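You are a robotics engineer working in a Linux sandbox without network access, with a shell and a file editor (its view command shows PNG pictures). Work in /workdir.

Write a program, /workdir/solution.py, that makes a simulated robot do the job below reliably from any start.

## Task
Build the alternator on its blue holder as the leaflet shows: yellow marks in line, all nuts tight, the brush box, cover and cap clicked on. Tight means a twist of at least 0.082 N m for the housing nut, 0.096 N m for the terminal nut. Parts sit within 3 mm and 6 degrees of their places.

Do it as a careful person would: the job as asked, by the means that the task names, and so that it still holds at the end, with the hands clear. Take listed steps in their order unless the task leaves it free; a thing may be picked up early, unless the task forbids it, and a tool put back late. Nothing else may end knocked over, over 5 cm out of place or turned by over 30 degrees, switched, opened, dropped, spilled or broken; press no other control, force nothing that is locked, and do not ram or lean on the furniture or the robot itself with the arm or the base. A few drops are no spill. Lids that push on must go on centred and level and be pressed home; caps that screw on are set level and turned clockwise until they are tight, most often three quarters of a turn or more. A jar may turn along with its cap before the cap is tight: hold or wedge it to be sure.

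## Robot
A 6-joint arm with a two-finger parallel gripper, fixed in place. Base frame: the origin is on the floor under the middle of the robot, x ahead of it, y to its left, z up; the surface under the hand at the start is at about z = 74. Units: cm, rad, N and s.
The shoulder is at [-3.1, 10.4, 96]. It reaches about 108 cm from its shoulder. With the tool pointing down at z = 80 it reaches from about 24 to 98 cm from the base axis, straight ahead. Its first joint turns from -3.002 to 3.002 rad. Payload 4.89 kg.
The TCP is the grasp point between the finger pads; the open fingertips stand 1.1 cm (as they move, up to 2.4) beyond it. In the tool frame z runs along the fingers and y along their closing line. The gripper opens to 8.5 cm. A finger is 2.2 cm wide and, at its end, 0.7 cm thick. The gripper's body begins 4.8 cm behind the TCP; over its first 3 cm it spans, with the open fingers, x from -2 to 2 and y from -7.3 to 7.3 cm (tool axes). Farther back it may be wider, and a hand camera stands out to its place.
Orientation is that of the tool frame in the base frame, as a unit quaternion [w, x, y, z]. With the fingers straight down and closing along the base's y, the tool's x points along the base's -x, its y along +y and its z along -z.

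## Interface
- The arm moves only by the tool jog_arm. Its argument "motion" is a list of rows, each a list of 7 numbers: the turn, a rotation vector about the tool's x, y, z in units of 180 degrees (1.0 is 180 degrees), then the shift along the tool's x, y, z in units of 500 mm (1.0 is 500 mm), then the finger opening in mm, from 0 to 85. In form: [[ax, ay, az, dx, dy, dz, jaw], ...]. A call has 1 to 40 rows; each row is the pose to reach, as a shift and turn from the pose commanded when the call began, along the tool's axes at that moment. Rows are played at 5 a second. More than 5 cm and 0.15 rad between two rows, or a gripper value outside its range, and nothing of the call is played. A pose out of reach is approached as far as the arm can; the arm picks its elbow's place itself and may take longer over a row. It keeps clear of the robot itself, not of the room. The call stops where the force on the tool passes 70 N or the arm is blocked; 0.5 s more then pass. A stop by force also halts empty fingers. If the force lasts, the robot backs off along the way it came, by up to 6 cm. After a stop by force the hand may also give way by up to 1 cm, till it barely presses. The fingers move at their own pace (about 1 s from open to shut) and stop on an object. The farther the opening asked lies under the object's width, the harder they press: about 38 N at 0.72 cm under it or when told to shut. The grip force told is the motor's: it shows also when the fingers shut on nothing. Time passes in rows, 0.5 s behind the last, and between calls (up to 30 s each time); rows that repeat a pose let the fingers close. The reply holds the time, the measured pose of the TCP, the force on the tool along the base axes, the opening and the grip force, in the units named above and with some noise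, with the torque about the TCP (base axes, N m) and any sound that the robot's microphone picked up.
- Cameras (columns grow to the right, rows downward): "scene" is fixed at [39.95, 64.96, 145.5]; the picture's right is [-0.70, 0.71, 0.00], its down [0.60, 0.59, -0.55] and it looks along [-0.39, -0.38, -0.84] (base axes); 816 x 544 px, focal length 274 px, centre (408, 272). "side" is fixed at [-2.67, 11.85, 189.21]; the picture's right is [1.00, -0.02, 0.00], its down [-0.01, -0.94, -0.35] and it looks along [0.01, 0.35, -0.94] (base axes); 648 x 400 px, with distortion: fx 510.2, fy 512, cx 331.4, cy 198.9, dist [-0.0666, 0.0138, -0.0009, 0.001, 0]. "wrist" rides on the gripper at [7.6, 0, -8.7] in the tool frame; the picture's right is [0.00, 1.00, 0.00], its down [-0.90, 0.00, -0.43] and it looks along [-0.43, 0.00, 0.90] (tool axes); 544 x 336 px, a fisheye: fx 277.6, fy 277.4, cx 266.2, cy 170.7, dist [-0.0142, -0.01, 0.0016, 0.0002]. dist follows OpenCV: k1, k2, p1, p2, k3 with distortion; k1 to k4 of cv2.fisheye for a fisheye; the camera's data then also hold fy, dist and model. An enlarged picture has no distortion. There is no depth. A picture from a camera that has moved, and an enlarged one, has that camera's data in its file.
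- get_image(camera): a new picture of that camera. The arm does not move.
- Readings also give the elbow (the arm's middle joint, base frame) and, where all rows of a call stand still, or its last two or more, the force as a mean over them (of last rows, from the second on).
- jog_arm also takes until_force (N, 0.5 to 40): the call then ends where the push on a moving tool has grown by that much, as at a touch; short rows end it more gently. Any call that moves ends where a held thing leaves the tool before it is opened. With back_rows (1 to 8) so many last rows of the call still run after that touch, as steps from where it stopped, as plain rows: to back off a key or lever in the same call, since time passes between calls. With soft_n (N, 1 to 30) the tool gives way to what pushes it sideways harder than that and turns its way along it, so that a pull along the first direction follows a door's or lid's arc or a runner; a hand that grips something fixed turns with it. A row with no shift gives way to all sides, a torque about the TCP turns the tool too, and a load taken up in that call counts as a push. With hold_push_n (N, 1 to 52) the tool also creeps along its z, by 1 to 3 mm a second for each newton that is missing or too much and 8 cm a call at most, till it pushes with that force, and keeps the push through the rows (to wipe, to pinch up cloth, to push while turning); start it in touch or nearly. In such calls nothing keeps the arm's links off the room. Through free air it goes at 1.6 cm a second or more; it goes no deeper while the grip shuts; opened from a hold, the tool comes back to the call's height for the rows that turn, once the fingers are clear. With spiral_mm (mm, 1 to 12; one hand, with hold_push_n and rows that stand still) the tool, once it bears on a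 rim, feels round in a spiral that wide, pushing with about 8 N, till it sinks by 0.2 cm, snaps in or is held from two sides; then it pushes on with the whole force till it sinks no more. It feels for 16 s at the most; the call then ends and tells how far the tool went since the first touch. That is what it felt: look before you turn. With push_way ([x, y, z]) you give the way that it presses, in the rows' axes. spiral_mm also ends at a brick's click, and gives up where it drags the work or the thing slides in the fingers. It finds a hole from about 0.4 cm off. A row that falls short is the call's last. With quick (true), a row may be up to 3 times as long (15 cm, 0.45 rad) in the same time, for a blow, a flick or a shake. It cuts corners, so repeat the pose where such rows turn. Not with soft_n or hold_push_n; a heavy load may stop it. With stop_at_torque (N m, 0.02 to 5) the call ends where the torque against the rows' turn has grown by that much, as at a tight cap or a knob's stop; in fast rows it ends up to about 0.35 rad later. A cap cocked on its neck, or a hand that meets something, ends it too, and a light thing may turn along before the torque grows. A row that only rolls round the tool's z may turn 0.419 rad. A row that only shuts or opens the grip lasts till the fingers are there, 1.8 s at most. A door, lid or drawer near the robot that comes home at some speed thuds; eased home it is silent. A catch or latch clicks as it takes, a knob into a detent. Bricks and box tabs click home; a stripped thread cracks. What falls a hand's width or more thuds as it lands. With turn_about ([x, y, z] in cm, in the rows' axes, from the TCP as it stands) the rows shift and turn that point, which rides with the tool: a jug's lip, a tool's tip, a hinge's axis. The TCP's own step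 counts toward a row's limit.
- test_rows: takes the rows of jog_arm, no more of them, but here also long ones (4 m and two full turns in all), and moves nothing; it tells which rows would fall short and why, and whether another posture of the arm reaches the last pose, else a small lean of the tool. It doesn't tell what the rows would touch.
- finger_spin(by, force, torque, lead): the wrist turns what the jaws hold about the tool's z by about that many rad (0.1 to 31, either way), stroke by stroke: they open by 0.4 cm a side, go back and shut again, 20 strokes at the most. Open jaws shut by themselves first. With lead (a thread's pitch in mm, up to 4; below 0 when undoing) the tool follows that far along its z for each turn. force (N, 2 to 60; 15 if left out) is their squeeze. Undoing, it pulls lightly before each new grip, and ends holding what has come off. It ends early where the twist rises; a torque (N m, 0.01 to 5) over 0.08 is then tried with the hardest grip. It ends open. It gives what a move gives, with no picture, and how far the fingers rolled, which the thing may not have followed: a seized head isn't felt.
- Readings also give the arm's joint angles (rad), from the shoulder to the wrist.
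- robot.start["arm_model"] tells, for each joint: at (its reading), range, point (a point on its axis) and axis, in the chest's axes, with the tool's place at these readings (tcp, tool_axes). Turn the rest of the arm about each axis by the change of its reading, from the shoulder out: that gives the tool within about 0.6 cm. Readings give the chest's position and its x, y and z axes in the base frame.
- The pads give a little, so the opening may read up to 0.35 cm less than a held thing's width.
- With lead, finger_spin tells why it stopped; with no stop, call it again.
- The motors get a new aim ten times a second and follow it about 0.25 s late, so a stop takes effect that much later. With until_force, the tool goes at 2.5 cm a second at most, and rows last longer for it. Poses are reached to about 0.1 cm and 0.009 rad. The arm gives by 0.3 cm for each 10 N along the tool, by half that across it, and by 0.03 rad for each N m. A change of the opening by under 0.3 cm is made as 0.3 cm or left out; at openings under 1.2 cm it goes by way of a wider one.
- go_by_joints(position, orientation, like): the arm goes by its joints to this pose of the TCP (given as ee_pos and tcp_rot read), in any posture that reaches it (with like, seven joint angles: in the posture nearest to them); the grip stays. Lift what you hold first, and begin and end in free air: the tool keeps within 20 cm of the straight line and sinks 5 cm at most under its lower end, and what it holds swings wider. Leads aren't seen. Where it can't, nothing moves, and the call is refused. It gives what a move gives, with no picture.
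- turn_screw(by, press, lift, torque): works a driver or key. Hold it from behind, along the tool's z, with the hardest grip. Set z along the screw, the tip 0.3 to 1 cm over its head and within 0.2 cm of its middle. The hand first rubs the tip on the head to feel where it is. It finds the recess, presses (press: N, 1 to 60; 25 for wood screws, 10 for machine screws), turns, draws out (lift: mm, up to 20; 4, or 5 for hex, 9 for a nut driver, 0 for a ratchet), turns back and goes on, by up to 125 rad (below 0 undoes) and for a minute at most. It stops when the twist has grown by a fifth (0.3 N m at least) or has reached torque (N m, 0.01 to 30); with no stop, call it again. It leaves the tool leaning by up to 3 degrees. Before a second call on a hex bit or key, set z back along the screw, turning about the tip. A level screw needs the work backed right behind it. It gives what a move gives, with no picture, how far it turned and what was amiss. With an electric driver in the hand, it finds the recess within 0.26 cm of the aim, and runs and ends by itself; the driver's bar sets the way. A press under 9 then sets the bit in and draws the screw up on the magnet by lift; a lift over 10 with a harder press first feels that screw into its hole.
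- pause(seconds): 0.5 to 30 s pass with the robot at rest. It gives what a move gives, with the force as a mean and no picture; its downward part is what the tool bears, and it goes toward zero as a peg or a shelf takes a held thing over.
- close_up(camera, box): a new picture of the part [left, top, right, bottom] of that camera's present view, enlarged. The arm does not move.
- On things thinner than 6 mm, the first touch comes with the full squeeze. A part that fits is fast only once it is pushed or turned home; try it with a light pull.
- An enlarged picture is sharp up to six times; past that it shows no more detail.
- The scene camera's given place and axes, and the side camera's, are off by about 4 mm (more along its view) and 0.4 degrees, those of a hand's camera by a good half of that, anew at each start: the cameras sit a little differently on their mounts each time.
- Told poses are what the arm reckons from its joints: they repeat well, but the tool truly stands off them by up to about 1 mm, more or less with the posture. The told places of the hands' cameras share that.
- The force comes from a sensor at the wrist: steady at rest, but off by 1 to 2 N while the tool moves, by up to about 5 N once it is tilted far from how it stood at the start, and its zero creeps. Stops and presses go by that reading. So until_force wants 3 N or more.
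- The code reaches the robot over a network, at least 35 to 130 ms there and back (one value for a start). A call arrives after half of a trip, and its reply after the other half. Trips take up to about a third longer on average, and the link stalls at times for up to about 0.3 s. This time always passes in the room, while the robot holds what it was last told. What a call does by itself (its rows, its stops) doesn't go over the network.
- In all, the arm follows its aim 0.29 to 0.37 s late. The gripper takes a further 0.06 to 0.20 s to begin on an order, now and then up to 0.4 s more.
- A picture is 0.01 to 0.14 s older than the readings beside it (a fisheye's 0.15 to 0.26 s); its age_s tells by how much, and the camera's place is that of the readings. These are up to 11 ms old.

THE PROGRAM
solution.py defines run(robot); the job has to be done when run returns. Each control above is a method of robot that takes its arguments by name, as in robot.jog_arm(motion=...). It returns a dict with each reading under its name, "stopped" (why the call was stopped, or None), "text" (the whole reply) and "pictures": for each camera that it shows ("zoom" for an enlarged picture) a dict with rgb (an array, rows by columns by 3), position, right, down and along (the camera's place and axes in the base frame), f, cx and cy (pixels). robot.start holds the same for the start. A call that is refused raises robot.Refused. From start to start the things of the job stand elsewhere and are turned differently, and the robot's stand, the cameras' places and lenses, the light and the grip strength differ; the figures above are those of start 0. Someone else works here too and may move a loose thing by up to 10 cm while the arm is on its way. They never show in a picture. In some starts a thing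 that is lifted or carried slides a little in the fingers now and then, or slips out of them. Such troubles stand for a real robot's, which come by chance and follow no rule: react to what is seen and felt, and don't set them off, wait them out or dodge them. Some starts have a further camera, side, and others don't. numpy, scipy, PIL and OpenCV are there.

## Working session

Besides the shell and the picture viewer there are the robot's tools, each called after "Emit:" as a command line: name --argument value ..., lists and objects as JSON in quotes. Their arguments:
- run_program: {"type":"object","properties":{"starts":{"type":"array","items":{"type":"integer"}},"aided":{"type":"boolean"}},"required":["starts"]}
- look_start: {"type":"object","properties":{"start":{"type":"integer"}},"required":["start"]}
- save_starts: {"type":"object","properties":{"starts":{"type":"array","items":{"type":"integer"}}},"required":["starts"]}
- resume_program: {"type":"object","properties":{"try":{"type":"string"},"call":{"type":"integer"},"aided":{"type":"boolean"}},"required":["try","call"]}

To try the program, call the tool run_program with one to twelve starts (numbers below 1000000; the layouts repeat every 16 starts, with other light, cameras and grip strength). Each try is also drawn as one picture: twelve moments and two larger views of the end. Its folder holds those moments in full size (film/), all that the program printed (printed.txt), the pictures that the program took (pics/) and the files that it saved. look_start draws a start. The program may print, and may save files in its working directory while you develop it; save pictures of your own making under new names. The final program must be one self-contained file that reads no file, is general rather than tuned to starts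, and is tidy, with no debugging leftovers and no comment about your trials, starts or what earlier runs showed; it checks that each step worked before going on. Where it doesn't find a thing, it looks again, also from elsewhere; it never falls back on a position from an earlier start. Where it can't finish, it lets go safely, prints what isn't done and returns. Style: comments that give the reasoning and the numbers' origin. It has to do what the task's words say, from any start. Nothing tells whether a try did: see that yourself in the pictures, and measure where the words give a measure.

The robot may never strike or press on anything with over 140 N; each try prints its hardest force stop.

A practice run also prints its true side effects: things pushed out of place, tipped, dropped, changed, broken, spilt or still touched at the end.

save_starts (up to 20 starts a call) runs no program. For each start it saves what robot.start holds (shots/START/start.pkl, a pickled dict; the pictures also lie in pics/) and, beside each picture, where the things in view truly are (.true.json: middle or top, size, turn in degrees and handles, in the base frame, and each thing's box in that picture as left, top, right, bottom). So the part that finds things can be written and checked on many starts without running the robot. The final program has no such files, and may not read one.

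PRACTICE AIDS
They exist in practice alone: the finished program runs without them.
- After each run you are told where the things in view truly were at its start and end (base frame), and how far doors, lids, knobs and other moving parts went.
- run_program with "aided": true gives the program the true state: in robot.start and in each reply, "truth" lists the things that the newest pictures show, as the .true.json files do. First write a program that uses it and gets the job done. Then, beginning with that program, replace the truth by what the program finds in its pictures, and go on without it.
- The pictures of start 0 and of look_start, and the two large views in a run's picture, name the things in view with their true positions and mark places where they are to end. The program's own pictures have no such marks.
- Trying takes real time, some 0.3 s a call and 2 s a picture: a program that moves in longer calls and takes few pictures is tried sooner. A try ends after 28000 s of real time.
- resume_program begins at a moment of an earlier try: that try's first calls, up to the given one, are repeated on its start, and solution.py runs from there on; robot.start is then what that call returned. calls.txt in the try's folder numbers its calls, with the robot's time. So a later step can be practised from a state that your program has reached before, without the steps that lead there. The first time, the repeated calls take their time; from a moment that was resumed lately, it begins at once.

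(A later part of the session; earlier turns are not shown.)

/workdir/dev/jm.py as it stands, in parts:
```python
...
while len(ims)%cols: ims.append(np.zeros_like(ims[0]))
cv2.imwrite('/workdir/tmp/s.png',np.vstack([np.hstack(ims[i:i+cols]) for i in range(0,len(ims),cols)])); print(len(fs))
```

Emit:
run_program --starts '[116,117,118,119,120,121,122,123,124,125,126,127]'

```text
start 116: the program ran to its end; ended at 1591 s after 869 calls; force stops 0; side effects: none; picture: runs/041_start116/film.png
truly, at the start (base frame, cm): drive end housing middle [26.3, 56.8, 78.9], turned -110.0 degrees; large bearing middle [35.9, 30.0, 74.5], turned 34.0 degrees; wound stator middle [8.5, 66.7, 76.2], turned 21.0 degrees; small rotor middle [43.3, 39.0, 80.9], turned 39.0 degrees; small bearing middle [34.1, 48.3, 74.4], turned 125.0 degrees; bearing sleeve middle [28.0, 40.4, 74.5], turned 32.0 degrees; slip ring housing middle [34.9, 86.1, 79.0], turned 154.0 degrees; small rectifier middle [64.6, 39.7, 75.0], turned -37.0 degrees; blue regulator middle [41.9, 21.6, 75.0], turned 125.0 degrees; terminal bush middle [33.4, 34.5, 75.2], turned 37.0 degrees; housing nut middle [72.1, 23.1, 74.5], turned 40.0 degrees; housing nut middle [50.7, 58.2, 74.5], turned 101.0 degrees; housing nut middle [51.7, 27.4, 74.5], turned 124.0 degrees; housing nut middle [58.9, 31.9, 74.5], turned 165.0 degrees; brush box middle [56.7, 14.4, 75.0], turned -92.0 degrees; end cover middle [82.9, 33.9, 76.3], turned -21.0 degrees
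truly, at the end (base frame, cm): drive end housing middle [45.6, 48.8, 82.5], turned -45.0 degrees; large bearing middle [45.4, 48.9, 78.6], turned 67.0 degrees; wound stator middle [45.4, 49.0, 81.8], turned -9.0 degrees; small rotor middle [45.4, 48.9, 81.9], turned 59.0 degrees; small bearing middle [45.4, 48.9, 85.0], turned 134.0 degrees; bearing sleeve middle [45.4, 49.0, 85.0], turned 35.0 degrees; slip ring housing middle [45.4, 49.0, 87.5], turned -46.0 degrees; small rectifier middle [46.3, 49.9, 87.1], turned -45.0 degrees; blue regulator middle [42.9, 46.4, 87.1], turned 135.0 degrees; terminal bush middle [46.8, 45.7, 89.2], turned 44.0 degrees; housing nut middle [46.1, 42.9, 86.6], turned -13.0 degrees; housing nut middle [45.4, 55.1, 86.6], turned 137.0 degrees; housing nut middle [39.3, 49.7, 86.6], turned -83.0 degrees; housing nut middle [51.5, 49.0, 86.6], turned 28.0 degrees; brush box middle [44.9, 48.5, 88.2], turned -45.0 degrees; end cover middle [45.4, 49.0, 88.4], turned -45.0 degrees
Done: drive end housing.
Done: large bearing.
Done: stator.
Done: rotor.
Done: small bearing.
Done: sleeve.
Trying again: the arm did not get through: stopped in row 11: the held thing left the tool; the commanded pose is now the measured one.
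Done: slip ring housing.
Trying again: the arm did not get through: stopped in row 5: the held thing left the tool; the commanded pose is now the measured one.
Done: housing nut.
Done: regulator.
Done: rectifier.
Done: brush box.
Done: cover.
Done: bush.
Done: terminal nut.
Done: cap.
The alternator is built.

start 117: the program ran to its end; ended at 1523 s after 860 calls; force stops 0; side effects: none; picture: runs/041_start117/film.png
truly, at the start (base frame, cm): drive end housing middle [25.7, 49.1, 78.9], turned -112.0 degrees; large bearing middle [40.1, 43.5, 74.5], turned 120.0 degrees; wound stator middle [16.0, 65.5, 76.2], turned -136.0 degrees; small rotor middle [33.1, 66.3, 80.9], turned -34.0 degrees; small bearing middle [49.9, 35.7, 74.4], turned -69.0 degrees; bearing sleeve middle [46.4, 69.3, 74.5], turned -126.0 degrees; slip ring housing middle [23.9, 91.6, 79.0], turned 107.0 degrees; small rectifier middle [58.7, 44.7, 75.0], turned -36.0 degrees; blue regulator middle [64.4, 26.0, 75.0], turned 162.0 degrees; terminal bush middle [76.2, 52.8, 75.2], turned -62.0 degrees; housing nut middle [52.0, 40.7, 74.5], turned -141.0 degrees; housing nut middle [64.9, 50.7, 74.5], turned -14.0 degrees; housing nut middle [53.7, 31.3, 74.5], turned -29.0 degrees; housing nut middle [62.8, 54.3, 74.5], turned -51.0 degrees; brush box middle [42.1, 28.4, 75.0], turned 137.0 degrees; end cover middle [85.2, 48.2, 76.3], turned -36.0 degrees
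truly, at the end (base frame, cm): drive end housing middle [45.6, 55.8, 82.5], turned -45.0 degrees; large bearing middle [45.4, 55.9, 78.6], turned 121.0 degrees; wound stator middle [45.5, 55.9, 81.8], turned -153.0 degrees; small rotor middle [45.4, 55.9, 81.9], turned -38.0 degrees; small bearing middle [45.5, 55.9, 85.0], turned -39.0 degrees; bearing sleeve middle [45.5, 56.0, 85.0], turned -127.0 degrees; slip ring housing middle [45.5, 56.0, 87.5], turned -45.0 degrees; small rectifier middle [46.3, 56.9, 87.1], turned -45.0 degrees; blue regulator middle [42.9, 53.4, 87.1], turned 135.0 degrees; terminal bush middle [46.9, 52.6, 89.2], turned -85.0 degrees; housing nut middle [51.6, 56.0, 86.6], turned 99.0 degrees; housing nut middle [39.3, 56.7, 86.6], turned 101.0 degrees; housing nut middle [45.4, 62.1, 86.6], turned 27.0 degrees; housing nut middle [46.2, 49.9, 86.6], turned -68.0 degrees; brush box middle [45.0, 55.5, 88.2], turned -46.0 degrees; end cover middle [45.5, 56.0, 88.4], turned -45.0 degrees
Done: drive end housing.
Done: large bearing.
Done: stator.
Done: rotor.
Done: small bearing.
Done: sleeve.
Done: slip ring housing.
Trying again: the housing nut is not where it was.
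Done: housing nut.
Done: regulator.
Done: rectifier.
Done: brush box.
Done: cover.
Done: bush.
Done: terminal nut.
Done: cap.
The alternator is built.

start 118: the program ran to its end; ended at 1427 s after 759 calls; force stops 0; side effects: none; picture: runs/041_start118/film.png
truly, at the start (base frame, cm): drive end housing middle [20.9, 56.2, 78.9], turned 122.0 degrees; large bearing middle [60.4, 30.1, 74.5], turned -85.0 degrees; wound stator middle [12.6, 77.4, 76.2], turned 174.0 degrees; small rotor middle [47.7, 63.5, 80.9], turned -44.0 degrees; small bearing middle [74.3, 27.9, 74.4], turned 131.0 degrees; bearing sleeve middle [58.1, 13.1, 74.5], turned 154.0 degrees; slip ring housing middle [38.1, 88.4, 79.0], turned 87.0 degrees; small rectifier middle [67.6, 43.3, 75.0], turned 53.0 degrees; blue regulator middle [49.6, 26.8, 75.0], turned -50.0 degrees; terminal bush middle [64.2, 23.6, 75.2], turned 141.0 degrees; housing nut middle [39.6, 32.8, 74.5], turned -46.0 degrees; housing nut middle [59.7, 57.3, 74.5], turned 1.0 degrees; housing nut middle [33.9, 32.9, 74.5], turned -127.0 degrees; housing nut middle [35.6, 51.2, 74.5], turned -53.0 degrees; brush box middle [38.8, 43.4, 75.0], turned -85.0 degrees; end cover middle [85.9, 29.9, 76.3], turned 129.0 degrees
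truly, at the end (base frame, cm): drive end housing middle [49.1, 52.2, 82.5], turned -45.0 degrees; large bearing middle [48.9, 52.4, 78.6], turned -52.0 degrees; wound stator middle [48.9, 52.4, 81.8], turned 143.0 degrees; small rotor middle [48.9, 52.4, 81.9], turned -31.0 degrees; small bearing middle [48.9, 52.4, 85.0], turned 161.0 degrees; bearing sleeve middle [49.0, 52.4, 85.0], turned -161.0 degrees; slip ring housing middle [49.0, 52.5, 87.5], turned -45.0 degrees; small rectifier middle [49.8, 53.4, 87.1], turned -45.0 degrees; blue regulator middle [46.3, 49.9, 87.1], turned -45.0 degrees; terminal bush middle [50.4, 49.2, 89.2], turned 178.0 degrees; housing nut middle [48.9, 58.6, 86.6], turned -37.0 degrees; housing nut middle [55.1, 52.4, 86.6], turned 50.0 degrees; housing nut middle [49.7, 46.3, 86.6], turned 173.0 degrees; housing nut middle [42.8, 53.2, 86.6], turned 155.0 degrees; brush box middle [48.5, 52.0, 88.2], turned -45.0 degrees; end cover middle [49.0, 52.5, 88.4], turned -45.0 degrees
Done: drive end housing.
Done: large bearing.
Done: stator.
Done: rotor.
Done: small bearing.
Done: sleeve.
Done: slip ring housing.
Done: housing nut.
Done: regulator.
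Done: rectifier.
Trying again: the brush box is not where it was.
Done: brush box.
Done: cover.
Done: bush.
Done: terminal nut.
Done: cap.
The alternator is built.

start 119: the program ran to its end; ended at 1690 s after 969 calls; force stops 0; side effects: none; picture: runs/041_start119/film.png
truly, at the start (base frame, cm): drive end housing middle [39.9, 41.2, 78.9], turned -139.0 degrees; large bearing middle [59.9, 30.3, 74.5], turned -156.0 degrees; wound stator middle [30.5, 73.7, 76.2], turned -25.0 degrees; small rotor middle [57.7, 53.3, 80.9], turned -96.0 degrees; small bearing middle [70.0, 22.7, 74.4], turned -44.0 degrees; bearing sleeve middle [77.0, 24.9, 74.5], turned 55.0 degrees; slip ring housing middle [34.9, 58.1, 79.0], turned -38.0 degrees; small rectifier middle [72.3, 38.5, 75.0], turned 153.0 degrees; blue regulator middle [84.4, 24.6, 75.0], turned -38.0 degrees; terminal bush middle [61.6, 9.0, 75.2], turned 177.0 degrees; housing nut middle [80.7, 28.2, 74.5], turned 114.0 degrees; housing nut middle [48.0, 23.5, 74.5], turned -12.0 degrees; housing nut middle [65.1, 18.9, 74.5], turned -165.0 degrees; housing nut middle [69.2, 49.6, 74.5], turned 50.0 degrees; brush box middle [62.7, 0.5, 75.0], turned 81.0 degrees; end cover middle [95.5, 31.0, 76.3], turned 64.0 degrees
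truly, at the end (base frame, cm): drive end housing middle [56.2, 45.2, 82.5], turned -45.0 degrees; large bearing middle [56.1, 45.4, 78.6], turned -143.0 degrees; wound stator middle [56.0, 45.4, 81.8], turned -53.0 degrees; small rotor middle [56.1, 45.4, 81.9], turned -8.0 degrees; small bearing middle [56.1, 45.4, 85.0], turned -14.0 degrees; bearing sleeve middle [56.1, 45.4, 85.0], turned 100.0 degrees; slip ring housing middle [56.1, 45.5, 87.5], turned -45.0 degrees; small rectifier middle [56.9, 46.3, 87.1], turned -45.0 degrees; blue regulator middle [53.5, 42.9, 87.1], turned -45.0 degrees; terminal bush middle [55.2, 27.8, 75.2], turned 125.0 degrees; housing nut middle [49.9, 46.2, 86.6], turned -44.0 degrees; housing nut middle [56.0, 51.6, 86.6], turned 68.0 degrees; housing nut middle [56.8, 39.3, 86.6], turned 168.0 degrees; housing nut middle [62.2, 45.4, 86.6], turned 99.0 degrees; brush box middle [55.6, 45.0, 88.2], turned -46.0 degrees; end cover middle [56.1, 45.5, 88.4], turned -49.0 degrees
Done: drive end housing.
Done: large bearing.
Done: stator.
Trying again: the arm did not get through: stopped in row 5: the held thing left the tool; the commanded pose is now the measured one.
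Done: rotor.
Done: small bearing.
Done: sleeve.
Done: slip ring housing.
Trying again: the fingers did not get the housing nut.
Trying again: the housing nut is not where it was.
Done: housing nut.
Done: regulator.
Trying again: the arm did not get through: stopped in row 5: the held thing left the tool; the commanded pose is now the measured one.
Done: rectifier.
Done: brush box.
Trying again: the arm did not get through: stopped in row 4: the held thing left the tool; the commanded pose is now the measured one.
Done: cover.
Trying again: the bush stopped 1.5 cm short of its seat.
Trying again: the bush stopped 1.5 cm short of its seat.
Trying again: the bush stopped 1.4 cm short of its seat.
Trying again: the bush stopped 1.5 cm short of its seat.
Trying again: the bush stopped 1.5 cm short of its seat.
Trying again: the bush stopped 1.4 cm short of its seat.
Stopped, as the bush would not go in.  Not done: bush, cap, terminal nut.

start 120: the program ran to its end; ended at 1503 s after 839 calls; force stops 0; side effects: none; picture: runs/041_start120/film.png
truly, at the start (base frame, cm): drive end housing middle [42.8, 14.5, 78.9], turned -118.0 degrees; large bearing middle [51.6, -39.1, 74.5], turned 8.0 degrees; wound stator middle [56.5, 33.2, 76.2], turned -67.0 degrees; small rotor middle [51.1, -3.3, 80.9], turned 19.0 degrees; small bearing middle [50.4, -50.5, 74.4], turned 145.0 degrees; bearing sleeve middle [55.8, -31.9, 74.5], turned 100.0 degrees; slip ring housing middle [65.6, 16.4, 79.0], turned -91.0 degrees; small rectifier middle [64.2, -31.8, 75.0], turned 96.0 degrees; blue regulator middle [50.3, -29.0, 75.0], turned -46.0 degrees; terminal bush middle [38.2, -49.7, 75.2], turned 71.0 degrees; housing nut middle [53.9, -23.5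, 74.5], turned 9.0 degrees; housing nut middle [57.2, -44.5, 74.5], turned -9.0 degrees; housing nut middle [46.7, -13.7, 74.5], turned 145.0 degrees; brush box middle [42.8, -47.7, 75.0], turned 6.0 degrees; end cover middle [81.7, -47.6, 76.3], turned -28.0 degrees; terminal nut middle [48.2, -21.5, 74.4], turned -112.0 degrees
truly, at the end (base frame, cm): drive end housing middle [61.7, -12.7, 82.5], turned -90.0 degrees; large bearing middle [61.7, -12.5, 78.6], turned 38.0 degrees; wound stator middle [61.7, -12.4, 81.8], turned -113.0 degrees; small rotor middle [61.7, -12.5, 81.9], turned 17.0 degrees; small bearing middle [61.7, -12.5, 85.0], turned -132.0 degrees; bearing sleeve middle [61.7, -12.4, 85.0], turned 83.0 degrees; slip ring housing middle [61.7, -12.5, 87.5], turned -90.0 degrees; small rectifier middle [63.0, -12.5, 87.1], turned -90.0 degrees; blue regulator middle [58.1, -12.4, 87.1], turned -90.0 degrees; terminal bush middle [60.3, -15.8, 89.2], turned 108.0 degrees; housing nut middle [57.9, -7.6, 86.6], turned -141.0 degrees; housing nut middle [66.0, -8.1, 86.6], turned 14.0 degrees; housing nut middle [57.9, -17.3, 86.6], turned 7.0 degrees; housing nut middle [66.0, -16.8, 86.6], turned 147.0 degrees; brush box middle [61.0, -12.4, 88.2], turned -95.0 degrees; end cover middle [61.7, -12.5, 88.4], turned -90.0 degrees
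Done: drive end housing.
Done: large bearing.
Done: stator.
Done: rotor.
Trying again: the arm did not get through: stopped in row 6: the held thing left the tool; the commanded pose is now the measured one.
Done: small bearing.
Done: sleeve.
Trying again: the arm did not get through: stopped in row 5: the held thing left the tool; the commanded pose is now the measured one.
Done: slip ring housing.
Done: housing nut.
Done: regulator.
Done: rectifier.
Done: brush box.
Done: cover.
Done: bush.
Done: terminal nut.
Done: cap.
The alternator is built.

start 121: the program ran to its end; ended at 1386 s after 813 calls; force stops 0; side effects: none; picture: runs/041_start121/film.png
truly, at the start (base frame, cm): drive end housing middle [45.9, 14.4, 78.9], turned 10.0 degrees; large bearing middle [48.0, -2.9, 74.5], turned 64.0 degrees; wound stator middle [42.8, 46.4, 76.2], turned -58.0 degrees; small rotor middle [69.2, 4.9, 80.9], turned -163.0 degrees; small bearing middle [31.6, -17.8, 74.4], turned -130.0 degrees; bearing sleeve middle [54.2, -7.4, 74.5], turned 102.0 degrees; slip ring housing middle [76.7, 43.6, 79.0], turned -45.0 degrees; small rectifier middle [70.3, -13.0, 75.0], turned -90.0 degrees; blue regulator middle [50.6, -27.5, 75.0], turned 14.0 degrees; terminal bush middle [67.6, -39.9, 75.2], turned 99.0 degrees; housing nut middle [33.4, 2.8, 74.5], turned 141.0 degrees; housing nut middle [61.1, -14.5, 74.5], turned 51.0 degrees; housing nut middle [43.6, -10.6, 74.5], turned 40.0 degrees; housing nut middle [60.1, -34.4, 74.5], turned -129.0 degrees; brush box middle [51.0, 3.3, 75.0], turned -158.0 degrees; end cover middle [79.1, -31.0, 76.3], turned 44.0 degrees
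truly, at the end (base frame, cm): drive end housing middle [61.7, 7.2, 82.5], turned -90.0 degrees; large bearing middle [61.7, 7.5, 78.6], turned 90.0 degrees; wound stator middle [61.7, 7.5, 81.8], turned -103.0 degrees; small rotor middle [61.7, 7.5, 81.9], turned -165.0 degrees; small bearing middle [61.7, 7.5, 85.0], turned -53.0 degrees; bearing sleeve middle [61.7, 7.5, 85.0], turned 132.0 degrees; slip ring housing middle [61.7, 7.5, 87.5], turned -90.0 degrees; small rectifier middle [63.0, 7.5, 87.1], turned -90.0 degrees; blue regulator middle [58.1, 7.5, 87.1], turned 90.0 degrees; terminal bush middle [60.4, 4.2, 89.2], turned 81.0 degrees; housing nut middle [66.0, 11.9, 86.6], turned -79.0 degrees; housing nut middle [66.0, 3.2, 86.6], turned 126.0 degrees; housing nut middle [57.9, 12.3, 86.6], turned -179.0 degrees; housing nut middle [57.9, 2.6, 86.6], turned -169.0 degrees; brush box middle [61.0, 7.5, 88.2], turned -90.0 degrees; end cover middle [61.7, 7.5, 88.4], turned -90.0 degrees
Done: drive end housing.
Trying again: the fingers did not get the large bearing.
Trying again: the large bearing is not where it was.
Done: large bearing.
Done: stator.
Done: rotor.
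Done: small bearing.
Done: sleeve.
Done: slip ring housing.
Done: housing nut.
Done: regulator.
Done: rectifier.
Done: brush box.
Done: cover.
Done: bush.
Done: terminal nut.
Done: cap.
The alternator is built.

start 122: the program ran to its end; ended at 1372 s after 750 calls; force stops 0; side effects: none; picture: runs/041_start122/film.png
truly, at the start (base frame, cm): drive end housing middle [17.7, 46.8, 78.9], turned 28.0 degrees; large bearing middle [54.5, 35.7, 74.5], turned 78.0 degrees; wound stator middle [5.2, 65.5, 76.2], turned 3.0 degrees; small rotor middle [49.2, 58.7, 80.9], turned 70.0 degrees; small bearing middle [35.6, 61.1, 74.4], turned 170.0 degrees; bearing sleeve middle [37.9, 37.8, 74.5], turned -36.0 degrees; slip ring housing middle [27.8, 81.3, 79.0], turned 116.0 degrees; small rectifier middle [65.1, 42.3, 75.0], turned 136.0 degrees; blue regulator middle [29.8, 35.7, 75.0], turned -171.0 degrees; terminal bush middle [85.7, 28.3, 75.2], turned -107.0 degrees; housing nut middle [72.0, 35.0, 74.5], turned 52.0 degrees; housing nut middle [49.4, 21.6, 74.5], turned 59.0 degrees; brush box middle [62.0, 27.5, 75.0], turned -132.0 degrees; end cover middle [56.5, 2.0, 76.3], turned -126.0 degrees; terminal nut middle [39.0, 43.3, 74.4], turned 139.0 degrees; terminal cap middle [75.4, 32.2, 74.7], turned -59.0 degrees
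truly, at the end (base frame, cm): drive end housing middle [45.6, 48.7, 82.5], turned -45.0 degrees; large bearing middle [45.4, 48.8, 78.6], turned 111.0 degrees; wound stator middle [45.4, 48.9, 81.8], turned -42.0 degrees; small rotor middle [45.5, 48.8, 81.9], turned 53.0 degrees; small bearing middle [45.4, 48.9, 85.0], turned 170.0 degrees; bearing sleeve middle [45.4, 48.9, 85.0], turned -37.0 degrees; slip ring housing middle [45.5, 48.9, 87.5], turned -45.0 degrees; small rectifier middle [46.3, 49.8, 87.1], turned -45.0 degrees; blue regulator middle [43.0, 46.4, 87.1], turned 135.0 degrees; terminal bush middle [46.8, 45.6, 89.2], turned -54.0 degrees; housing nut middle [46.2, 42.8, 86.6], turned 58.0 degrees; housing nut middle [39.3, 49.6, 86.6], turned 90.0 degrees; housing nut middle [51.6, 48.9, 86.6], turned -57.0 degrees; brush box middle [45.0, 48.4, 88.2], turned -45.0 degrees; end cover middle [45.5, 48.9, 88.4], turned -45.0 degrees; terminal nut middle [46.9, 45.6, 90.9], turned -162.0 degrees
Done: drive end housing.
Done: large bearing.
Done: stator.
Done: rotor.
Done: small bearing.
Done: sleeve.
Done: slip ring housing.
Done: housing nut.
Done: regulator.
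Done: rectifier.
Done: brush box.
Done: cover.
Done: bush.
Done: terminal nut.
Done: cap.
The alternator is built.

start 123: the program ran to its end; ended at 1371 s after 763 calls; force stops 0; side effects: none; picture: runs/041_start123/film.png
truly, at the start (base frame, cm): drive end housing middle [52.3, 11.8, 78.9], turned 83.0 degrees; large bearing middle [52.2, -1.4, 74.5], turned -14.0 degrees; wound stator middle [47.7, 33.3, 76.2], turned 15.0 degrees; small rotor middle [65.8, 15.4, 80.9], turned 8.0 degrees; small bearing middle [49.7, -50.5, 74.4], turned 56.0 degrees; bearing sleeve middle [38.7, -3.8, 74.5], turned -116.0 degrees; slip ring housing middle [70.2, 29.4, 79.0], turned 160.0 degrees; small rectifier middle [70.3, -31.6, 75.0], turned 8.0 degrees; blue regulator middle [53.4, -19.8, 75.0], turned 71.0 degrees; terminal bush middle [49.3, -37.7, 75.2], turned 81.0 degrees; housing nut middle [62.6, -36.9, 74.5], turned 175.0 degrees; housing nut middle [54.9, -25.9, 74.5], turned -110.0 degrees; housing nut middle [43.2, -11.3, 74.5], turned 102.0 degrees; housing nut middle [49.9, -12.5, 74.5], turned -111.0 degrees; brush box middle [62.7, -48.7, 75.0], turned -72.0 degrees; end cover middle [78.2, -44.7, 76.3], turned -125.0 degrees
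truly, at the end (base frame, cm): drive end housing middle [61.7, -7.8, 82.5], turned -90.0 degrees; large bearing middle [61.7, -7.5, 78.6], turned 25.0 degrees; wound stator middle [61.7, -7.6, 81.8], turned -30.0 degrees; small rotor middle [61.7, -7.5, 81.9], turned -21.0 degrees; small bearing middle [61.7, -7.6, 85.0], turned 56.0 degrees; bearing sleeve middle [61.7, -7.6, 85.0], turned -75.0 degrees; slip ring housing middle [61.7, -7.6, 87.5], turned -90.0 degrees; small rectifier middle [63.0, -7.5, 87.1], turned -90.0 degrees; blue regulator middle [58.1, -7.6, 87.1], turned 90.0 degrees; terminal bush middle [60.3, -10.9, 89.2], turned 104.0 degrees; housing nut middle [57.9, -12.4, 86.6], turned -168.0 degrees; housing nut middle [57.9, -2.7, 86.6], turned 36.0 degrees; housing nut middle [66.0, -11.9, 86.6], turned -13.0 degrees; brush box middle [61.0, -7.6, 88.2], turned -89.0 degrees; end cover middle [61.7, -7.6, 88.4], turned -90.0 degrees; terminal nut middle [60.4, -10.9, 90.9], turned 15.0 degrees
Done: drive end housing.
Done: large bearing.
Done: stator.
Done: rotor.
Done: small bearing.
Trying again: the fingers did not get the sleeve.
Trying again: the sleeve is not where it was.
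Done: sleeve.
Done: slip ring housing.
Done: housing nut.
Done: regulator.
Done: rectifier.
Done: brush box.
Done: cover.
Done: bush.
Done: terminal nut.
Done: cap.
The alternator is built.

start 124: the program ran to its end; ended at 1634 s after 914 calls; force stops 0; side effects: none; picture: runs/041_start124/film.png
truly, at the start (base frame, cm): drive end housing middle [44.6, 23.7, 78.9], turned -3.0 degrees; large bearing middle [66.4, 7.5, 74.5], turned -110.0 degrees; wound stator middle [35.8, 78.4, 76.2], turned -154.0 degrees; small rotor middle [29.2, 57.4, 80.9], turned 112.0 degrees; small bearing middle [66.3, 19.6, 74.4], turned 119.0 degrees; bearing sleeve middle [78.8, 3.1, 74.5], turned -38.0 degrees; slip ring housing middle [34.3, 42.6, 79.0], turned 58.0 degrees; small rectifier middle [73.6, 32.4, 75.0], turned -90.0 degrees; blue regulator middle [63.6, 24.9, 75.0], turned -114.0 degrees; terminal bush middle [73.6, 1.2, 75.2], turned -155.0 degrees; housing nut middle [57.4, 49.7, 74.5], turned -144.0 degrees; housing nut middle [61.0, 46.1, 74.5], turned 67.0 degrees; housing nut middle [65.3, 14.2, 74.5], turned -90.0 degrees; housing nut middle [83.4, 30.4, 74.5], turned 65.0 degrees; brush box middle [73.9, 15.6, 75.0], turned -168.0 degrees; end cover middle [91.9, 20.4, 76.3], turned 126.0 degrees
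truly, at the end (base frame, cm): drive end housing middle [56.2, 38.1, 82.5], turned -45.0 degrees; large bearing middle [56.0, 38.3, 78.6], turned -82.0 degrees; wound stator middle [56.0, 38.3, 81.8], turned -154.0 degrees; small rotor middle [56.0, 38.3, 81.9], turned 105.0 degrees; small bearing middle [56.0, 38.3, 85.0], turned 149.0 degrees; bearing sleeve middle [56.0, 38.3, 85.0], turned 37.0 degrees; slip ring housing middle [56.1, 38.3, 87.5], turned -45.0 degrees; small rectifier middle [56.9, 39.1, 87.1], turned -45.0 degrees; blue regulator middle [53.5, 35.8, 87.1], turned -45.0 degrees; terminal bush middle [46.8, 28.9, 75.2], turned -1.0 degrees; housing nut middle [56.0, 44.4, 86.6], turned 133.0 degrees; housing nut middle [56.8, 32.2, 86.6], turned 54.0 degrees; housing nut middle [62.2, 38.3, 86.6], turned 99.0 degrees; housing nut middle [49.9, 39.0, 86.6], turned 140.0 degrees; brush box middle [55.6, 37.8, 88.2], turned -46.0 degrees; end cover middle [56.1, 38.3, 88.4], turned -50.0 degrees
Done: drive end housing.
Done: large bearing.
Trying again: the arm did not get through: stopped in row 6: the held thing left the tool; the commanded pose is now the measured one.
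Done: stator.
Trying again: the arm did not get through: stopped in row 5: the held thing left the tool; the commanded pose is now the measured one.
Done: rotor.
Done: small bearing.
Done: sleeve.
Done: slip ring housing.
Trying again: the arm did not get through: stopped in row 5: the held thing left the tool; the commanded pose is now the measured one.
Trying again: the fingers cannot get at what seems to be the housing nut.
Done: housing nut.
Done: regulator.
Done: rectifier.
Done: brush box.
Done: cover.
Trying again: the bush stopped 1.5 cm short of its seat.
Trying again: the bush stopped 1.6 cm short of its seat.
Trying again: the bush stopped 1.6 cm short of its seat.
Trying again: the bush stopped 1.5 cm short of its seat.
Trying again: the bush stopped 1.6 cm short of its seat.
Trying again: the bush stopped 1.6 cm short of its seat.
Stopped, as the bush would not go in.  Not done: bush, cap, terminal nut.

start 125: the program ran to its end; ended at 1427 s after 791 calls; force stops 0; side effects: none; picture: runs/041_start125/film.png
truly, at the start (base frame, cm): drive end housing middle [24.0, 65.4, 78.9], turned 85.0 degrees; large bearing middle [33.2, 42.7, 74.5], turned -147.0 degrees; wound stator middle [1.7, 69.9, 76.2], turned 108.0 degrees; small rotor middle [42.1, 49.3, 80.9], turned 137.0 degrees; small bearing middle [93.9, 41.7, 74.4], turned -98.0 degrees; bearing sleeve middle [26.9, 47.5, 74.5], turned 22.0 degrees; slip ring housing middle [37.4, 86.5, 79.0], turned 116.0 degrees; small rectifier middle [65.9, 42.7, 75.0], turned -154.0 degrees; blue regulator middle [49.8, 16.4, 75.0], turned -3.0 degrees; terminal bush middle [52.9, 34.3, 75.2], turned -63.0 degrees; housing nut middle [56.5, 62.3, 74.5], turned 158.0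 degrees; housing nut middle [76.6, 21.0, 74.5], turned 153.0 degrees; housing nut middle [56.8, 45.2, 74.5], turned 142.0 degrees; housing nut middle [58.6, 27.2, 74.5], turned 61.0 degrees; brush box middle [47.7, 37.4, 75.0], turned 97.0 degrees; end cover middle [80.1, 38.8, 76.3], turned -62.0 degrees
truly, at the end (base frame, cm): drive end housing middle [49.1, 52.2, 82.5], turned -45.0 degrees; large bearing middle [48.9, 52.5, 78.6], turned -144.0 degrees; wound stator middle [48.9, 52.5, 81.8], turned 64.0 degrees; small rotor middle [48.9, 52.5, 81.9], turned 140.0 degrees; small bearing middle [48.9, 52.4, 85.0], turned -29.0 degrees; bearing sleeve middle [48.9, 52.5, 85.0], turned 7.0 degrees; slip ring housing middle [48.9, 52.5, 87.5], turned -45.0 degrees; small rectifier middle [49.8, 53.4, 87.1], turned -45.0 degrees; blue regulator middle [46.3, 50.0, 87.1], turned -45.0 degrees; terminal bush middle [50.3, 49.2, 89.2], turned -56.0 degrees; housing nut middle [42.8, 53.2, 86.6], turned -86.0 degrees; housing nut middle [49.7, 46.3, 86.6], turned 171.0 degrees; housing nut middle [48.9, 58.6, 86.6], turned -157.0 degrees; housing nut middle [55.1, 52.4, 86.6], turned -61.0 degrees; brush box middle [48.4, 52.0, 88.2], turned -45.0 degrees; end cover middle [48.9, 52.5, 88.4], turned -45.0 degrees
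Done: drive end housing.
Done: large bearing.
Done: stator.
Done: rotor.
Done: small bearing.
Done: sleeve.
Done: slip ring housing.
Done: housing nut.
Done: regulator.
Done: rectifier.
Done: brush box.
Done: cover.
Done: bush.
Done: terminal nut.
Done: cap.
The alternator is built.

start 126: the program ran to its end; ended at 1421 s after 765 calls; force stops 0; side effects: none; picture: runs/041_start126/film.png
truly, at the start (base frame, cm): drive end housing middle [41.7, 25.0, 78.9], turned -132.0 degrees; large bearing middle [69.2, 49.5, 74.5], turned 97.0 degrees; wound stator middle [42.2, 72.9, 76.2], turned -18.0 degrees; small rotor middle [54.2, 53.0, 80.9], turned 179.0 degrees; small bearing middle [56.1, 5.6, 74.4], turned -137.0 degrees; bearing sleeve middle [54.3, 11.1, 74.5], turned -30.0 degrees; slip ring housing middle [37.8, 43.7, 79.0], turned -158.0 degrees; small rectifier middle [70.9, 24.4, 75.0], turned -115.0 degrees; blue regulator middle [79.7, 11.7, 75.0], turned 74.0 degrees; terminal bush middle [92.7, 38.7, 75.2], turned 143.0 degrees; housing nut middle [47.8, 39.1, 74.5], turned 89.0 degrees; housing nut middle [68.5, -1.4, 74.5], turned 141.0 degrees; housing nut middle [72.4, 7.6, 74.5], turned 91.0 degrees; housing nut middle [54.1, 28.4, 74.5], turned -99.0 degrees; brush box middle [86.5, 13.9, 75.0], turned 75.0 degrees; end cover middle [102.3, 28.5, 76.3], turned 140.0 degrees
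truly, at the end (base frame, cm): drive end housing middle [59.7, 41.7, 82.5], turned -45.0 degrees; large bearing middle [59.5, 41.8, 78.6], turned 113.0 degrees; wound stator middle [59.5, 41.9, 81.8], turned -48.0 degrees; small rotor middle [59.5, 41.8, 81.9], turned -173.0 degrees; small bearing middle [59.5, 41.9, 85.0], turned -92.0 degrees; bearing sleeve middle [59.5, 41.9, 85.0], turned 1.0 degrees; slip ring housing middle [59.5, 41.9, 87.5], turned -45.0 degrees; small rectifier middle [60.4, 42.8, 87.1], turned -45.0 degrees; blue regulator middle [57.0, 39.4, 87.1], turned 135.0 degrees; terminal bush middle [61.0, 38.6, 89.2], turned 153.0 degrees; housing nut middle [53.4, 42.6, 86.6], turned -93.0 degrees; housing nut middle [60.2, 35.7, 86.6], turned 174.0 degrees; housing nut middle [59.5, 48.0, 86.6], turned 131.0 degrees; housing nut middle [65.7, 41.8, 86.6], turned 97.0 degrees; brush box middle [59.0, 41.4, 88.2], turned -45.0 degrees; end cover middle [59.5, 41.9, 88.4], turned -45.0 degrees
Done: drive end housing.
Done: large bearing.
Done: stator.
Done: rotor.
Done: small bearing.
Done: sleeve.
Done: slip ring housing.
Done: housing nut.
Done: regulator.
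Done: rectifier.
Done: brush box.
Done: cover.
Done: bush.
Done: terminal nut.
Done: cap.
The alternator is built.

start 127: the program ran to its end; ended at 1570 s after 872 calls; force stops 0; side effects: none; picture: runs/041_start127/film.png
truly, at the start (base frame, cm): drive end housing middle [36.4, 42.1, 78.9], turned -46.0 degrees; large bearing middle [46.1, 8.1, 74.5], turned -145.0 degrees; wound stator middle [19.0, 71.6, 76.2], turned 81.0 degrees; small rotor middle [20.4, 48.3, 80.9], turned 77.0 degrees; small bearing middle [50.6, 28.3, 74.4], turned -115.0 degrees; bearing sleeve middle [62.1, 41.3, 74.5], turned -43.0 degrees; slip ring housing middle [34.9, 84.8, 79.0], turned 13.0 degrees; small rectifier middle [40.6, 17.8, 75.0], turned 174.0 degrees; blue regulator middle [70.6, 12.1, 75.0], turned -83.0 degrees; terminal bush middle [59.6, -1.1, 75.2], turned -19.0 degrees; housing nut middle [67.4, 42.8, 74.5], turned 123.0 degrees; housing nut middle [56.3, 50.4, 74.5], turned 118.0 degrees; housing nut middle [68.0, 28.9, 74.5], turned -6.0 degrees; housing nut middle [68.5, 18.9, 74.5], turned -54.0 degrees; brush box middle [86.0, 54.5, 75.0], turned 13.0 degrees; end cover middle [78.7, 28.1, 76.3], turned -49.0 degrees
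truly, at the end (base frame, cm): drive end housing middle [45.6, 48.8, 82.5], turned -45.0 degrees; large bearing middle [45.5, 48.9, 78.6], turned -97.0 degrees; wound stator middle [45.4, 49.0, 81.8], turned 51.0 degrees; small rotor middle [45.5, 48.9, 81.9], turned 61.0 degrees; small bearing middle [45.4, 49.0, 85.0], turned -99.0 degrees; bearing sleeve middle [45.5, 49.0, 85.0], turned -28.0 degrees; slip ring housing middle [45.5, 49.0, 87.5], turned -45.0 degrees; small rectifier middle [46.4, 50.0, 87.1], turned -45.0 degrees; blue regulator middle [42.9, 46.5, 87.1], turned -45.0 degrees; terminal bush middle [46.9, 45.6, 89.2], turned 35.0 degrees; housing nut middle [51.6, 49.0, 86.6], turned -114.0 degrees; housing nut middle [39.3, 49.7, 86.6], turned -147.0 degrees; housing nut middle [45.4, 55.1, 86.6], turned 80.0 degrees; housing nut middle [46.2, 42.9, 86.6], turned -4.0 degrees; brush box middle [45.0, 48.5, 88.2], turned -44.0 degrees; end cover middle [45.5, 49.0, 88.4], turned -45.0 degrees
Done: drive end housing.
Done: large bearing.
Done: stator.
Done: rotor.
Done: small bearing.
Done: sleeve.
Done: slip ring housing.
Done: housing nut.
Done: regulator.
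Trying again: the arm did not get through: stopped in row 7: the held thing left the tool; the commanded pose is now the measured one.
Done: rectifier.
Done: brush box.
Done: cover.
Done: bush.
Done: terminal nut.
Trying again: the arm did not get through: stopped in row 7: the held thing left the tool; the commanded pose is now the measured one.
Trying again: the fingers touched something at the cap.
Trying again: the fingers touched something at the cap.
Trying again: the fingers touched something at the cap.
Trying again: the fingers touched something at the cap.
Trying again: the fingers touched something at the cap.
Stopped, as the cap would not go in.  Not done: cap.
```

```bash
cd /workdir; ls runs/041_start124 runs/041_start124/film; ls runs/041_start124/pics | wc -l; grep -n "close_up" runs/041_start124/calls.txt | tail -60 | cut -c1-150; cat dev/dbg.py
```

```text
runs/041_start124:
calls.txt
film
film.png
pics
printed.txt
solution.py

runs/041_start124/film:
00_0s.png
01_60s.png
02_101s.png
03_158s.png
04_258s.png
05_384s.png
06_593s.png
07_783s.png
08_965s.png
09_1187s.png
10_1388s.png
11_1634s.png
356
616:616 1173.1 s close_up
620:620 1180.7 s close_up
624:624 1187.7 s close_up
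631:631 1198.3 s close_up
634:634 1201.4 s close_up
637:637 1205.9 s close_up
641:641 1213.0 s close_up
645:645 1219.0 s close_up
647:647 1220.4 s close_up
654:654 1234.3 s close_up
657:657 1237.3 s close_up
660:660 1244.5 s close_up
664:664 1251.8 s close_up
668:668 1260.1 s close_up
677:677 1273.9 s close_up
680:680 1277.0 s close_up
683:683 1282.7 s close_up
687:687 1289.6 s close_up
691:691 1298.8 s close_up
705:705 1323.7 s close_up
708:708 1326.7 s close_up
711:711 1332.5 s close_up
715:715 1339.9 s close_up
719:719 1347.1 s close_up
721:721 1348.5 s close_up
724:724 1353.3 s close_up
732:732 1369.0 s close_up
741:741 1380.0 s close_up
746:746 1385.3 s close_up
751:751 1393.2 s close_up
756:756 1399.7 s close_up
758:758 1401.1 s close_up
761:761 1405.9 s close_up
769:769 1421.9 s close_up
778:778 1432.7 s close_up
783:783 1437.9 s close_up
788:788 1446.0 s close_up
793:793 1452.5 s close_up
795:795 1453.7 s close_up
798:798 1458.4 s close_up
806:806 1473.4 s close_up
815:815 1484.2 s close_up
820:820 1494.1 s close_up
825:825 1500.0 s close_up
827:827 1501.2 s close_up
830:830 1506.1 s close_up
838:838 1522.2 s close_up
847:847 1533.3 s close_up
852:852 1538.5 s close_up
857:857 1546.6 s close_up
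862:862 1553.1 s close_up
864:864 1554.3 s close_up
867:867 1559.1 s close_up
875:875 1576.1 s close_up
884:884 1587.8 s close_up
889:889 1595.3 s close_up
894:894 1601.8 s close_up
896:896 1603.2 s close_up
899:899 1608.0 s close_up
907:907 1622.8 s close_up
import pickle, base64, zlib, time
np.set_printoptions(suppress=True, precision=3, linewidth=160)
CALLS = [0]
T = [0.0]
def say(*a):
    print(f"[{CALLS[0]} {T[0]:.0f}s]", *[round(x, 3) if isinstance(x, float) else x for x in a])
def note(tag, part, pose, view, score, a=None, b=None, quiet=False):
    extra = ""
    if a is not None:
        extra = f"d={b.p - a.p} r={rotvec(b.R @ a.R.T)}"
    if not quiet: say(tag, part.name, pose.p, round(pose.yaw, 3), f"tilt {pose.tilt:.3f} sup {score:.2f}", extra)
    im = view.rgb.copy()
    pts, _, _ = visible_edges(part.shape, pose, view)
    for u in view.project(pts):
        cv2.circle(im, (int(round(u[0] * 8)), int(round(u[1] * 8))), 8, (0, 255, 0), -1, cv2.LINE_AA, 3)
    name = f"v{CALLS[0]:04d}_{tag}_{part.name.replace(' ', '')}"
    cv2.imwrite(name + ".jpg", im[::-1, ::-1, ::-1])
    dump(name, view, pose=(pose.p, pose.R), part=part.name)
def dump(name, view, **kw):
    pickle.dump(dict(jpg=cv2.imencode(".png", view.rgb)[1], f=view.f, centre=view.centre, told=(view.told.p, view.told.R), camera=(view.camera.p, view.camera.R),
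                     tool=view.tool and (view.tool.p, view.tool.R), opening=view.opening, **kw), open(name + ".pk", "wb"))
def snap(w, tag, point, radius):
    v = w.eye.look(point, radius); cv2.imwrite(f"v{CALLS[0]:04d}_{tag}.jpg", v.rgb[::-1, ::-1, ::-1]); dump(f"v{CALLS[0]:04d}_{tag}", v); return v
class Spy:
    def __init__(self, robot):
        self._r, self.start, self.Refused = robot, robot.start, robot.Refused
    def __getattr__(self, name):
        f = getattr(self._r, name)
        def call(**kw):
            r = f(**kw); CALLS[0] += 1; T[0] = r.get("time", T[0]); self.last = r
            with open("trace.pk", "ab") as h: pickle.dump((CALLS[0], name, kw, {k: v for k, v in r.items() if k not in ("pictures", "truth")}), h)
            for line in r["text"].split("\n"):
                if "sound" in line.lower() or "hear" in line.lower(): say("SOUND", line)
            return r
        return call
def flat(o):
    if isinstance(o, Pose): return ("Pose", o.p.tolist(), o.R.tolist())
    if isinstance(o, np.ndarray): return ("arr", o.tolist(), o.shape)
    if isinstance(o, dict): return {k: flat(v) for k, v in o.items()}
    if isinstance(o, (list, tuple)): return [flat(v) for v in o]
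    if isinstance(o, np.floating): return float(o)
    return o
def unflat(o):
    if isinstance(o, tuple) and o and o[0] == "Pose": return Pose(o[1], o[2])
    if isinstance(o, tuple) and o and o[0] == "arr": return np.array(o[1]).reshape(o[2])
    if isinstance(o, dict): return {k: unflat(v) for k, v in o.items()}
    if isinstance(o, list): return [unflat(v) for v in o]
    return o
def checkpoint(w, tag):
    w.arm.rest()
    skip = ("robot", "rng", "arm", "eye", "parts", "holder", "held", "shape", "grip")
    own = lambda o: flat({k: v for k, v in vars(o).items() if k not in skip})
    state = dict(w=own(w), arm=own(w.arm), eye=own(w.eye), parts=[own(p) for p in w.parts], calls=CALLS[0], holder=own(w.holder),
                 held=w.parts.index(w.held) if w.held else None, grip=GRIPS[w.held.name].index(w.grip) if w.held else None)
    open(f"state_{CALLS[0]:04d}_{tag.replace(' ', '')}.txt", "w").write(repr(state))
def restore(cls, robot, state):
    state = unflat(state)
    w = cls.__new__(cls); w.__dict__.update(state["w"]); w.robot = robot
    w.arm = Arm.__new__(Arm); w.arm.__dict__.update(state["arm"]); w.arm.robot = robot
    w.eye = Eye.__new__(Eye); w.eye.__dict__.update(state["eye"]); w.eye.robot = robot; w.eye.arm = w.arm
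    def make(d):
        p = Part(d["name"]); p.__dict__.update(d); return p
    w.parts = [make(d) for d in state["parts"]]
    w.holder = w.parts.pop(state["holder"]) if isinstance(state["holder"], int) else make(state["holder"])
    w.held = None if state["held"] is None else w.parts[state["held"]]
    w.grip = w.held and GRIPS[w.held.name][state["grip"]]
    CALLS[0] = state["calls"]; w.arm.snapped = False; w.arm.read(robot.start)
    return w
def st(w, tag, seat=None):
    a = w.arm
    say(tag, "depth %.3f" % w.depth(seat) if seat and w.held else "", "tips %.3f" % (a.tool.p[2] - tip_reach(a.opening) - w.bench), "F", a.force, "T", a.torque, "w", a.opening, a.stopped[:30], a.heard)
def B(w, name): return next(p for p in w.parts if p.name == name and p.built)
def true_of(robot, name):
    t = robot.get_image(camera="wrist").get("truth")
    t = t["things"] if isinstance(t, dict) else t
    return [(x["centre"], x.get("turn")) for x in t or [] if name in x["name"]]
```

```bash
cd /workdir && sed -n 640,730p runs/041_start124/calls.txt | cut -c1-130 | paste - - - | column -t -s$'\t' | cut -c1-200; ls runs/041_start124/pics | tail -90 | grep png | tr '\n' ' '
```

```text
738_zoom.png 741_zoom.png 745_zoom.png 749_zoom.png 764_zoom.png 767_zoom.png 770_zoom.png 774_zoom.png 778_zoom.png 780_zoom.png 783_zoom.png 791_zoom.png 800_zoom.png 805_zoom.png 811_zoom.png 816_zoom.png 818_zoom.png 821_zoom.png 829_zoom.png 838_zoom.png 843_zoom.png 848_zoom.png 853_zoom.png 855_zoom.png 858_zoom.png 867_zoom.png 876_zoom.png 881_zoom.png 886_zoom.png 888_zoom.png 891_zoom.png 899_zoom.png 908_zoom.png 913_zoom.png 919_zoom.png 924_zoom.png 926_zoom.png 929_zoom.png 937_zoom.png 946_zoom.png 951_zoom.png 956_zoom.png 958_zoom.png 961_zoom.png 969_zoom.png bash: column: command not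 found
```

```bash
cd /workdir && sed -n 640,730p runs/041_start124/calls.txt | cut -c1-60 | tr '\n' ';' | cut -c1-3500; echo; ls runs/041_start124/pics | grep png | tail -60 | head -22| tr '\n' ' '; cat runs/041_start124/pics/738_zoom.json
```

```text
640 1213.0 s jog_arm;641 1213.0 s close_up;642 1214.8 s jog_arm;643 1217.9 s jog_arm;644 1219.0 s pause;645 1219.0 s close_up;646 1220.3 s jog_arm;647 1220.4 s close_up;648 1221.8 s jog_arm;649 1227.7 s jog_arm;650 1229.1 s jog_arm;651 1230.8 s jog_arm;652 1233.2 s jog_arm;653 1234.2 s pause;654 1234.3 s close_up;655 1236.2 s jog_arm;656 1237.3 s pause;657 1237.3 s close_up;658 1243.4 s jog_arm;659 1244.5 s pause;660 1244.5 s close_up;661 1247.0 s jog_arm;662 1249.3 s jog_arm;663 1251.8 s jog_arm;664 1251.8 s close_up;665 1253.6 s jog_arm;666 1258.9 s jog_arm;667 1260.0 s pause;668 1260.1 s close_up;669 1261.2 s jog_arm;670 1264.1 s jog_arm;671 1266.4 s jog_arm;672 1267.4 s jog_arm;673 1269.7 s jog_arm;674 1271.1 s jog_arm;675 1272.8 s jog_arm;676 1273.9 s pause;677 1273.9 s close_up;678 1275.9 s jog_arm;679 1276.9 s pause;680 1277.0 s close_up;681 1281.6 s jog_arm;682 1282.7 s pause;683 1282.7 s close_up;684 1285.5 s jog_arm;685 1287.8 s jog_arm;686 1289.5 s jog_arm;687 1289.6 s close_up;688 1291.3 s jog_arm;689 1297.7 s jog_arm;690 1298.8 s pause;691 1298.8 s close_up;692 1300.2 s jog_arm;693 1304.0 s jog_arm;694 1306.3 s jog_arm;695 1307.3 s jog_arm;696 1309.5 s jog_arm;697 1310.8 s jog_arm;698 1312.5 s jog_arm;699 1314.8 s jog_arm;700 1317.2 s jog_arm;701 1318.7 s jog_arm;702 1319.6 s jog_arm;703 1322.5 s jog_arm;704 1323.6 s pause;705 1323.7 s close_up;706 1325.6 s jog_arm;707 1326.7 s pause;708 1326.7 s close_up;709 1331.4 s jog_arm;710 1332.4 s pause;711 1332.5 s close_up;712 1335.1 s jog_arm;713 1337.4 s jog_arm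;714 1339.8 s jog_arm;715 1339.9 s close_up;716 1341.6 s jog_arm;717 1346.0 s jog_arm;718 1347.0 s pause;719 1347.1 s close_up;720 1348.5 s jog_arm;721 1348.5 s close_up;722 1349.9 s jog_arm;723 1353.3 s jog_arm;724 1353.3 s close_up;725 1360.3 s jog_arm;726 1361.5 s jog_arm;727 1363.1 s pause;728 1364.8 s jog_arm;729 1364.9 s test_rows;730 1367.8 s jog_arm;

672_zoom.png 676_zoom.png 681_zoom.png 688_zoom.png 691_zoom.png 694_zoom.png 698_zoom.png 702_zoom.png 704_zoom.png 711_zoom.png 714_zoom.png 717_zoom.png 722_zoom.png 726_zoom.png 735_zoom.png 738_zoom.png 741_zoom.png 745_zoom.png 749_zoom.png 764_zoom.png 767_zoom.png 770_zoom.png {"position": [57.86, 36.44, 104.62], "right": [-0.7148, -0.6993, -0.0001], "down": [-0.6319, 0.6459, 0.4283], "along": [-0.2995, 0.3063, -0.9036], "f": 1218.0, "cx": 202.4, "cy": 661.6, "age_s": 0.248}
```

```bash
cd /workdir && cat > dev/ps.py <<'E'
import sys, cv2, numpy as np
# ps.py dir cols size n1 n2 ...
d, cols, size = sys.argv[1], int(sys.argv[2]), int(sys.argv[3])
ims = []
for n in sys.argv[4:]:
    im = cv2.imread(f"runs/{d}/pics/{int(n):03d}_zoom.png")[::-1, ::-1]
    s = size / max(im.shape[:2]); im = cv2.resize(im, None, fx=s, fy=s, interpolation=cv2.INTER_AREA)
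    c = np.zeros((size, size, 3), np.uint8); c[:im.shape[0], :im.shape[1]] = im[:size, :size]
    cv2.putText(c, n, (4, 16), 0, 0.55, (0, 255, 255), 1); ims.append(c)
while len(ims) % cols: ims.append(np.zeros_like(ims[0]))
cv2.imwrite("tmp/s.png", np.vstack([np.hstack(ims[k:k + cols]) for k in range(0, len(ims), cols)]))
E
python3 dev/ps.py 041_start124 3 480 741 745 749 764 767 783
```

```text
(no output)
```

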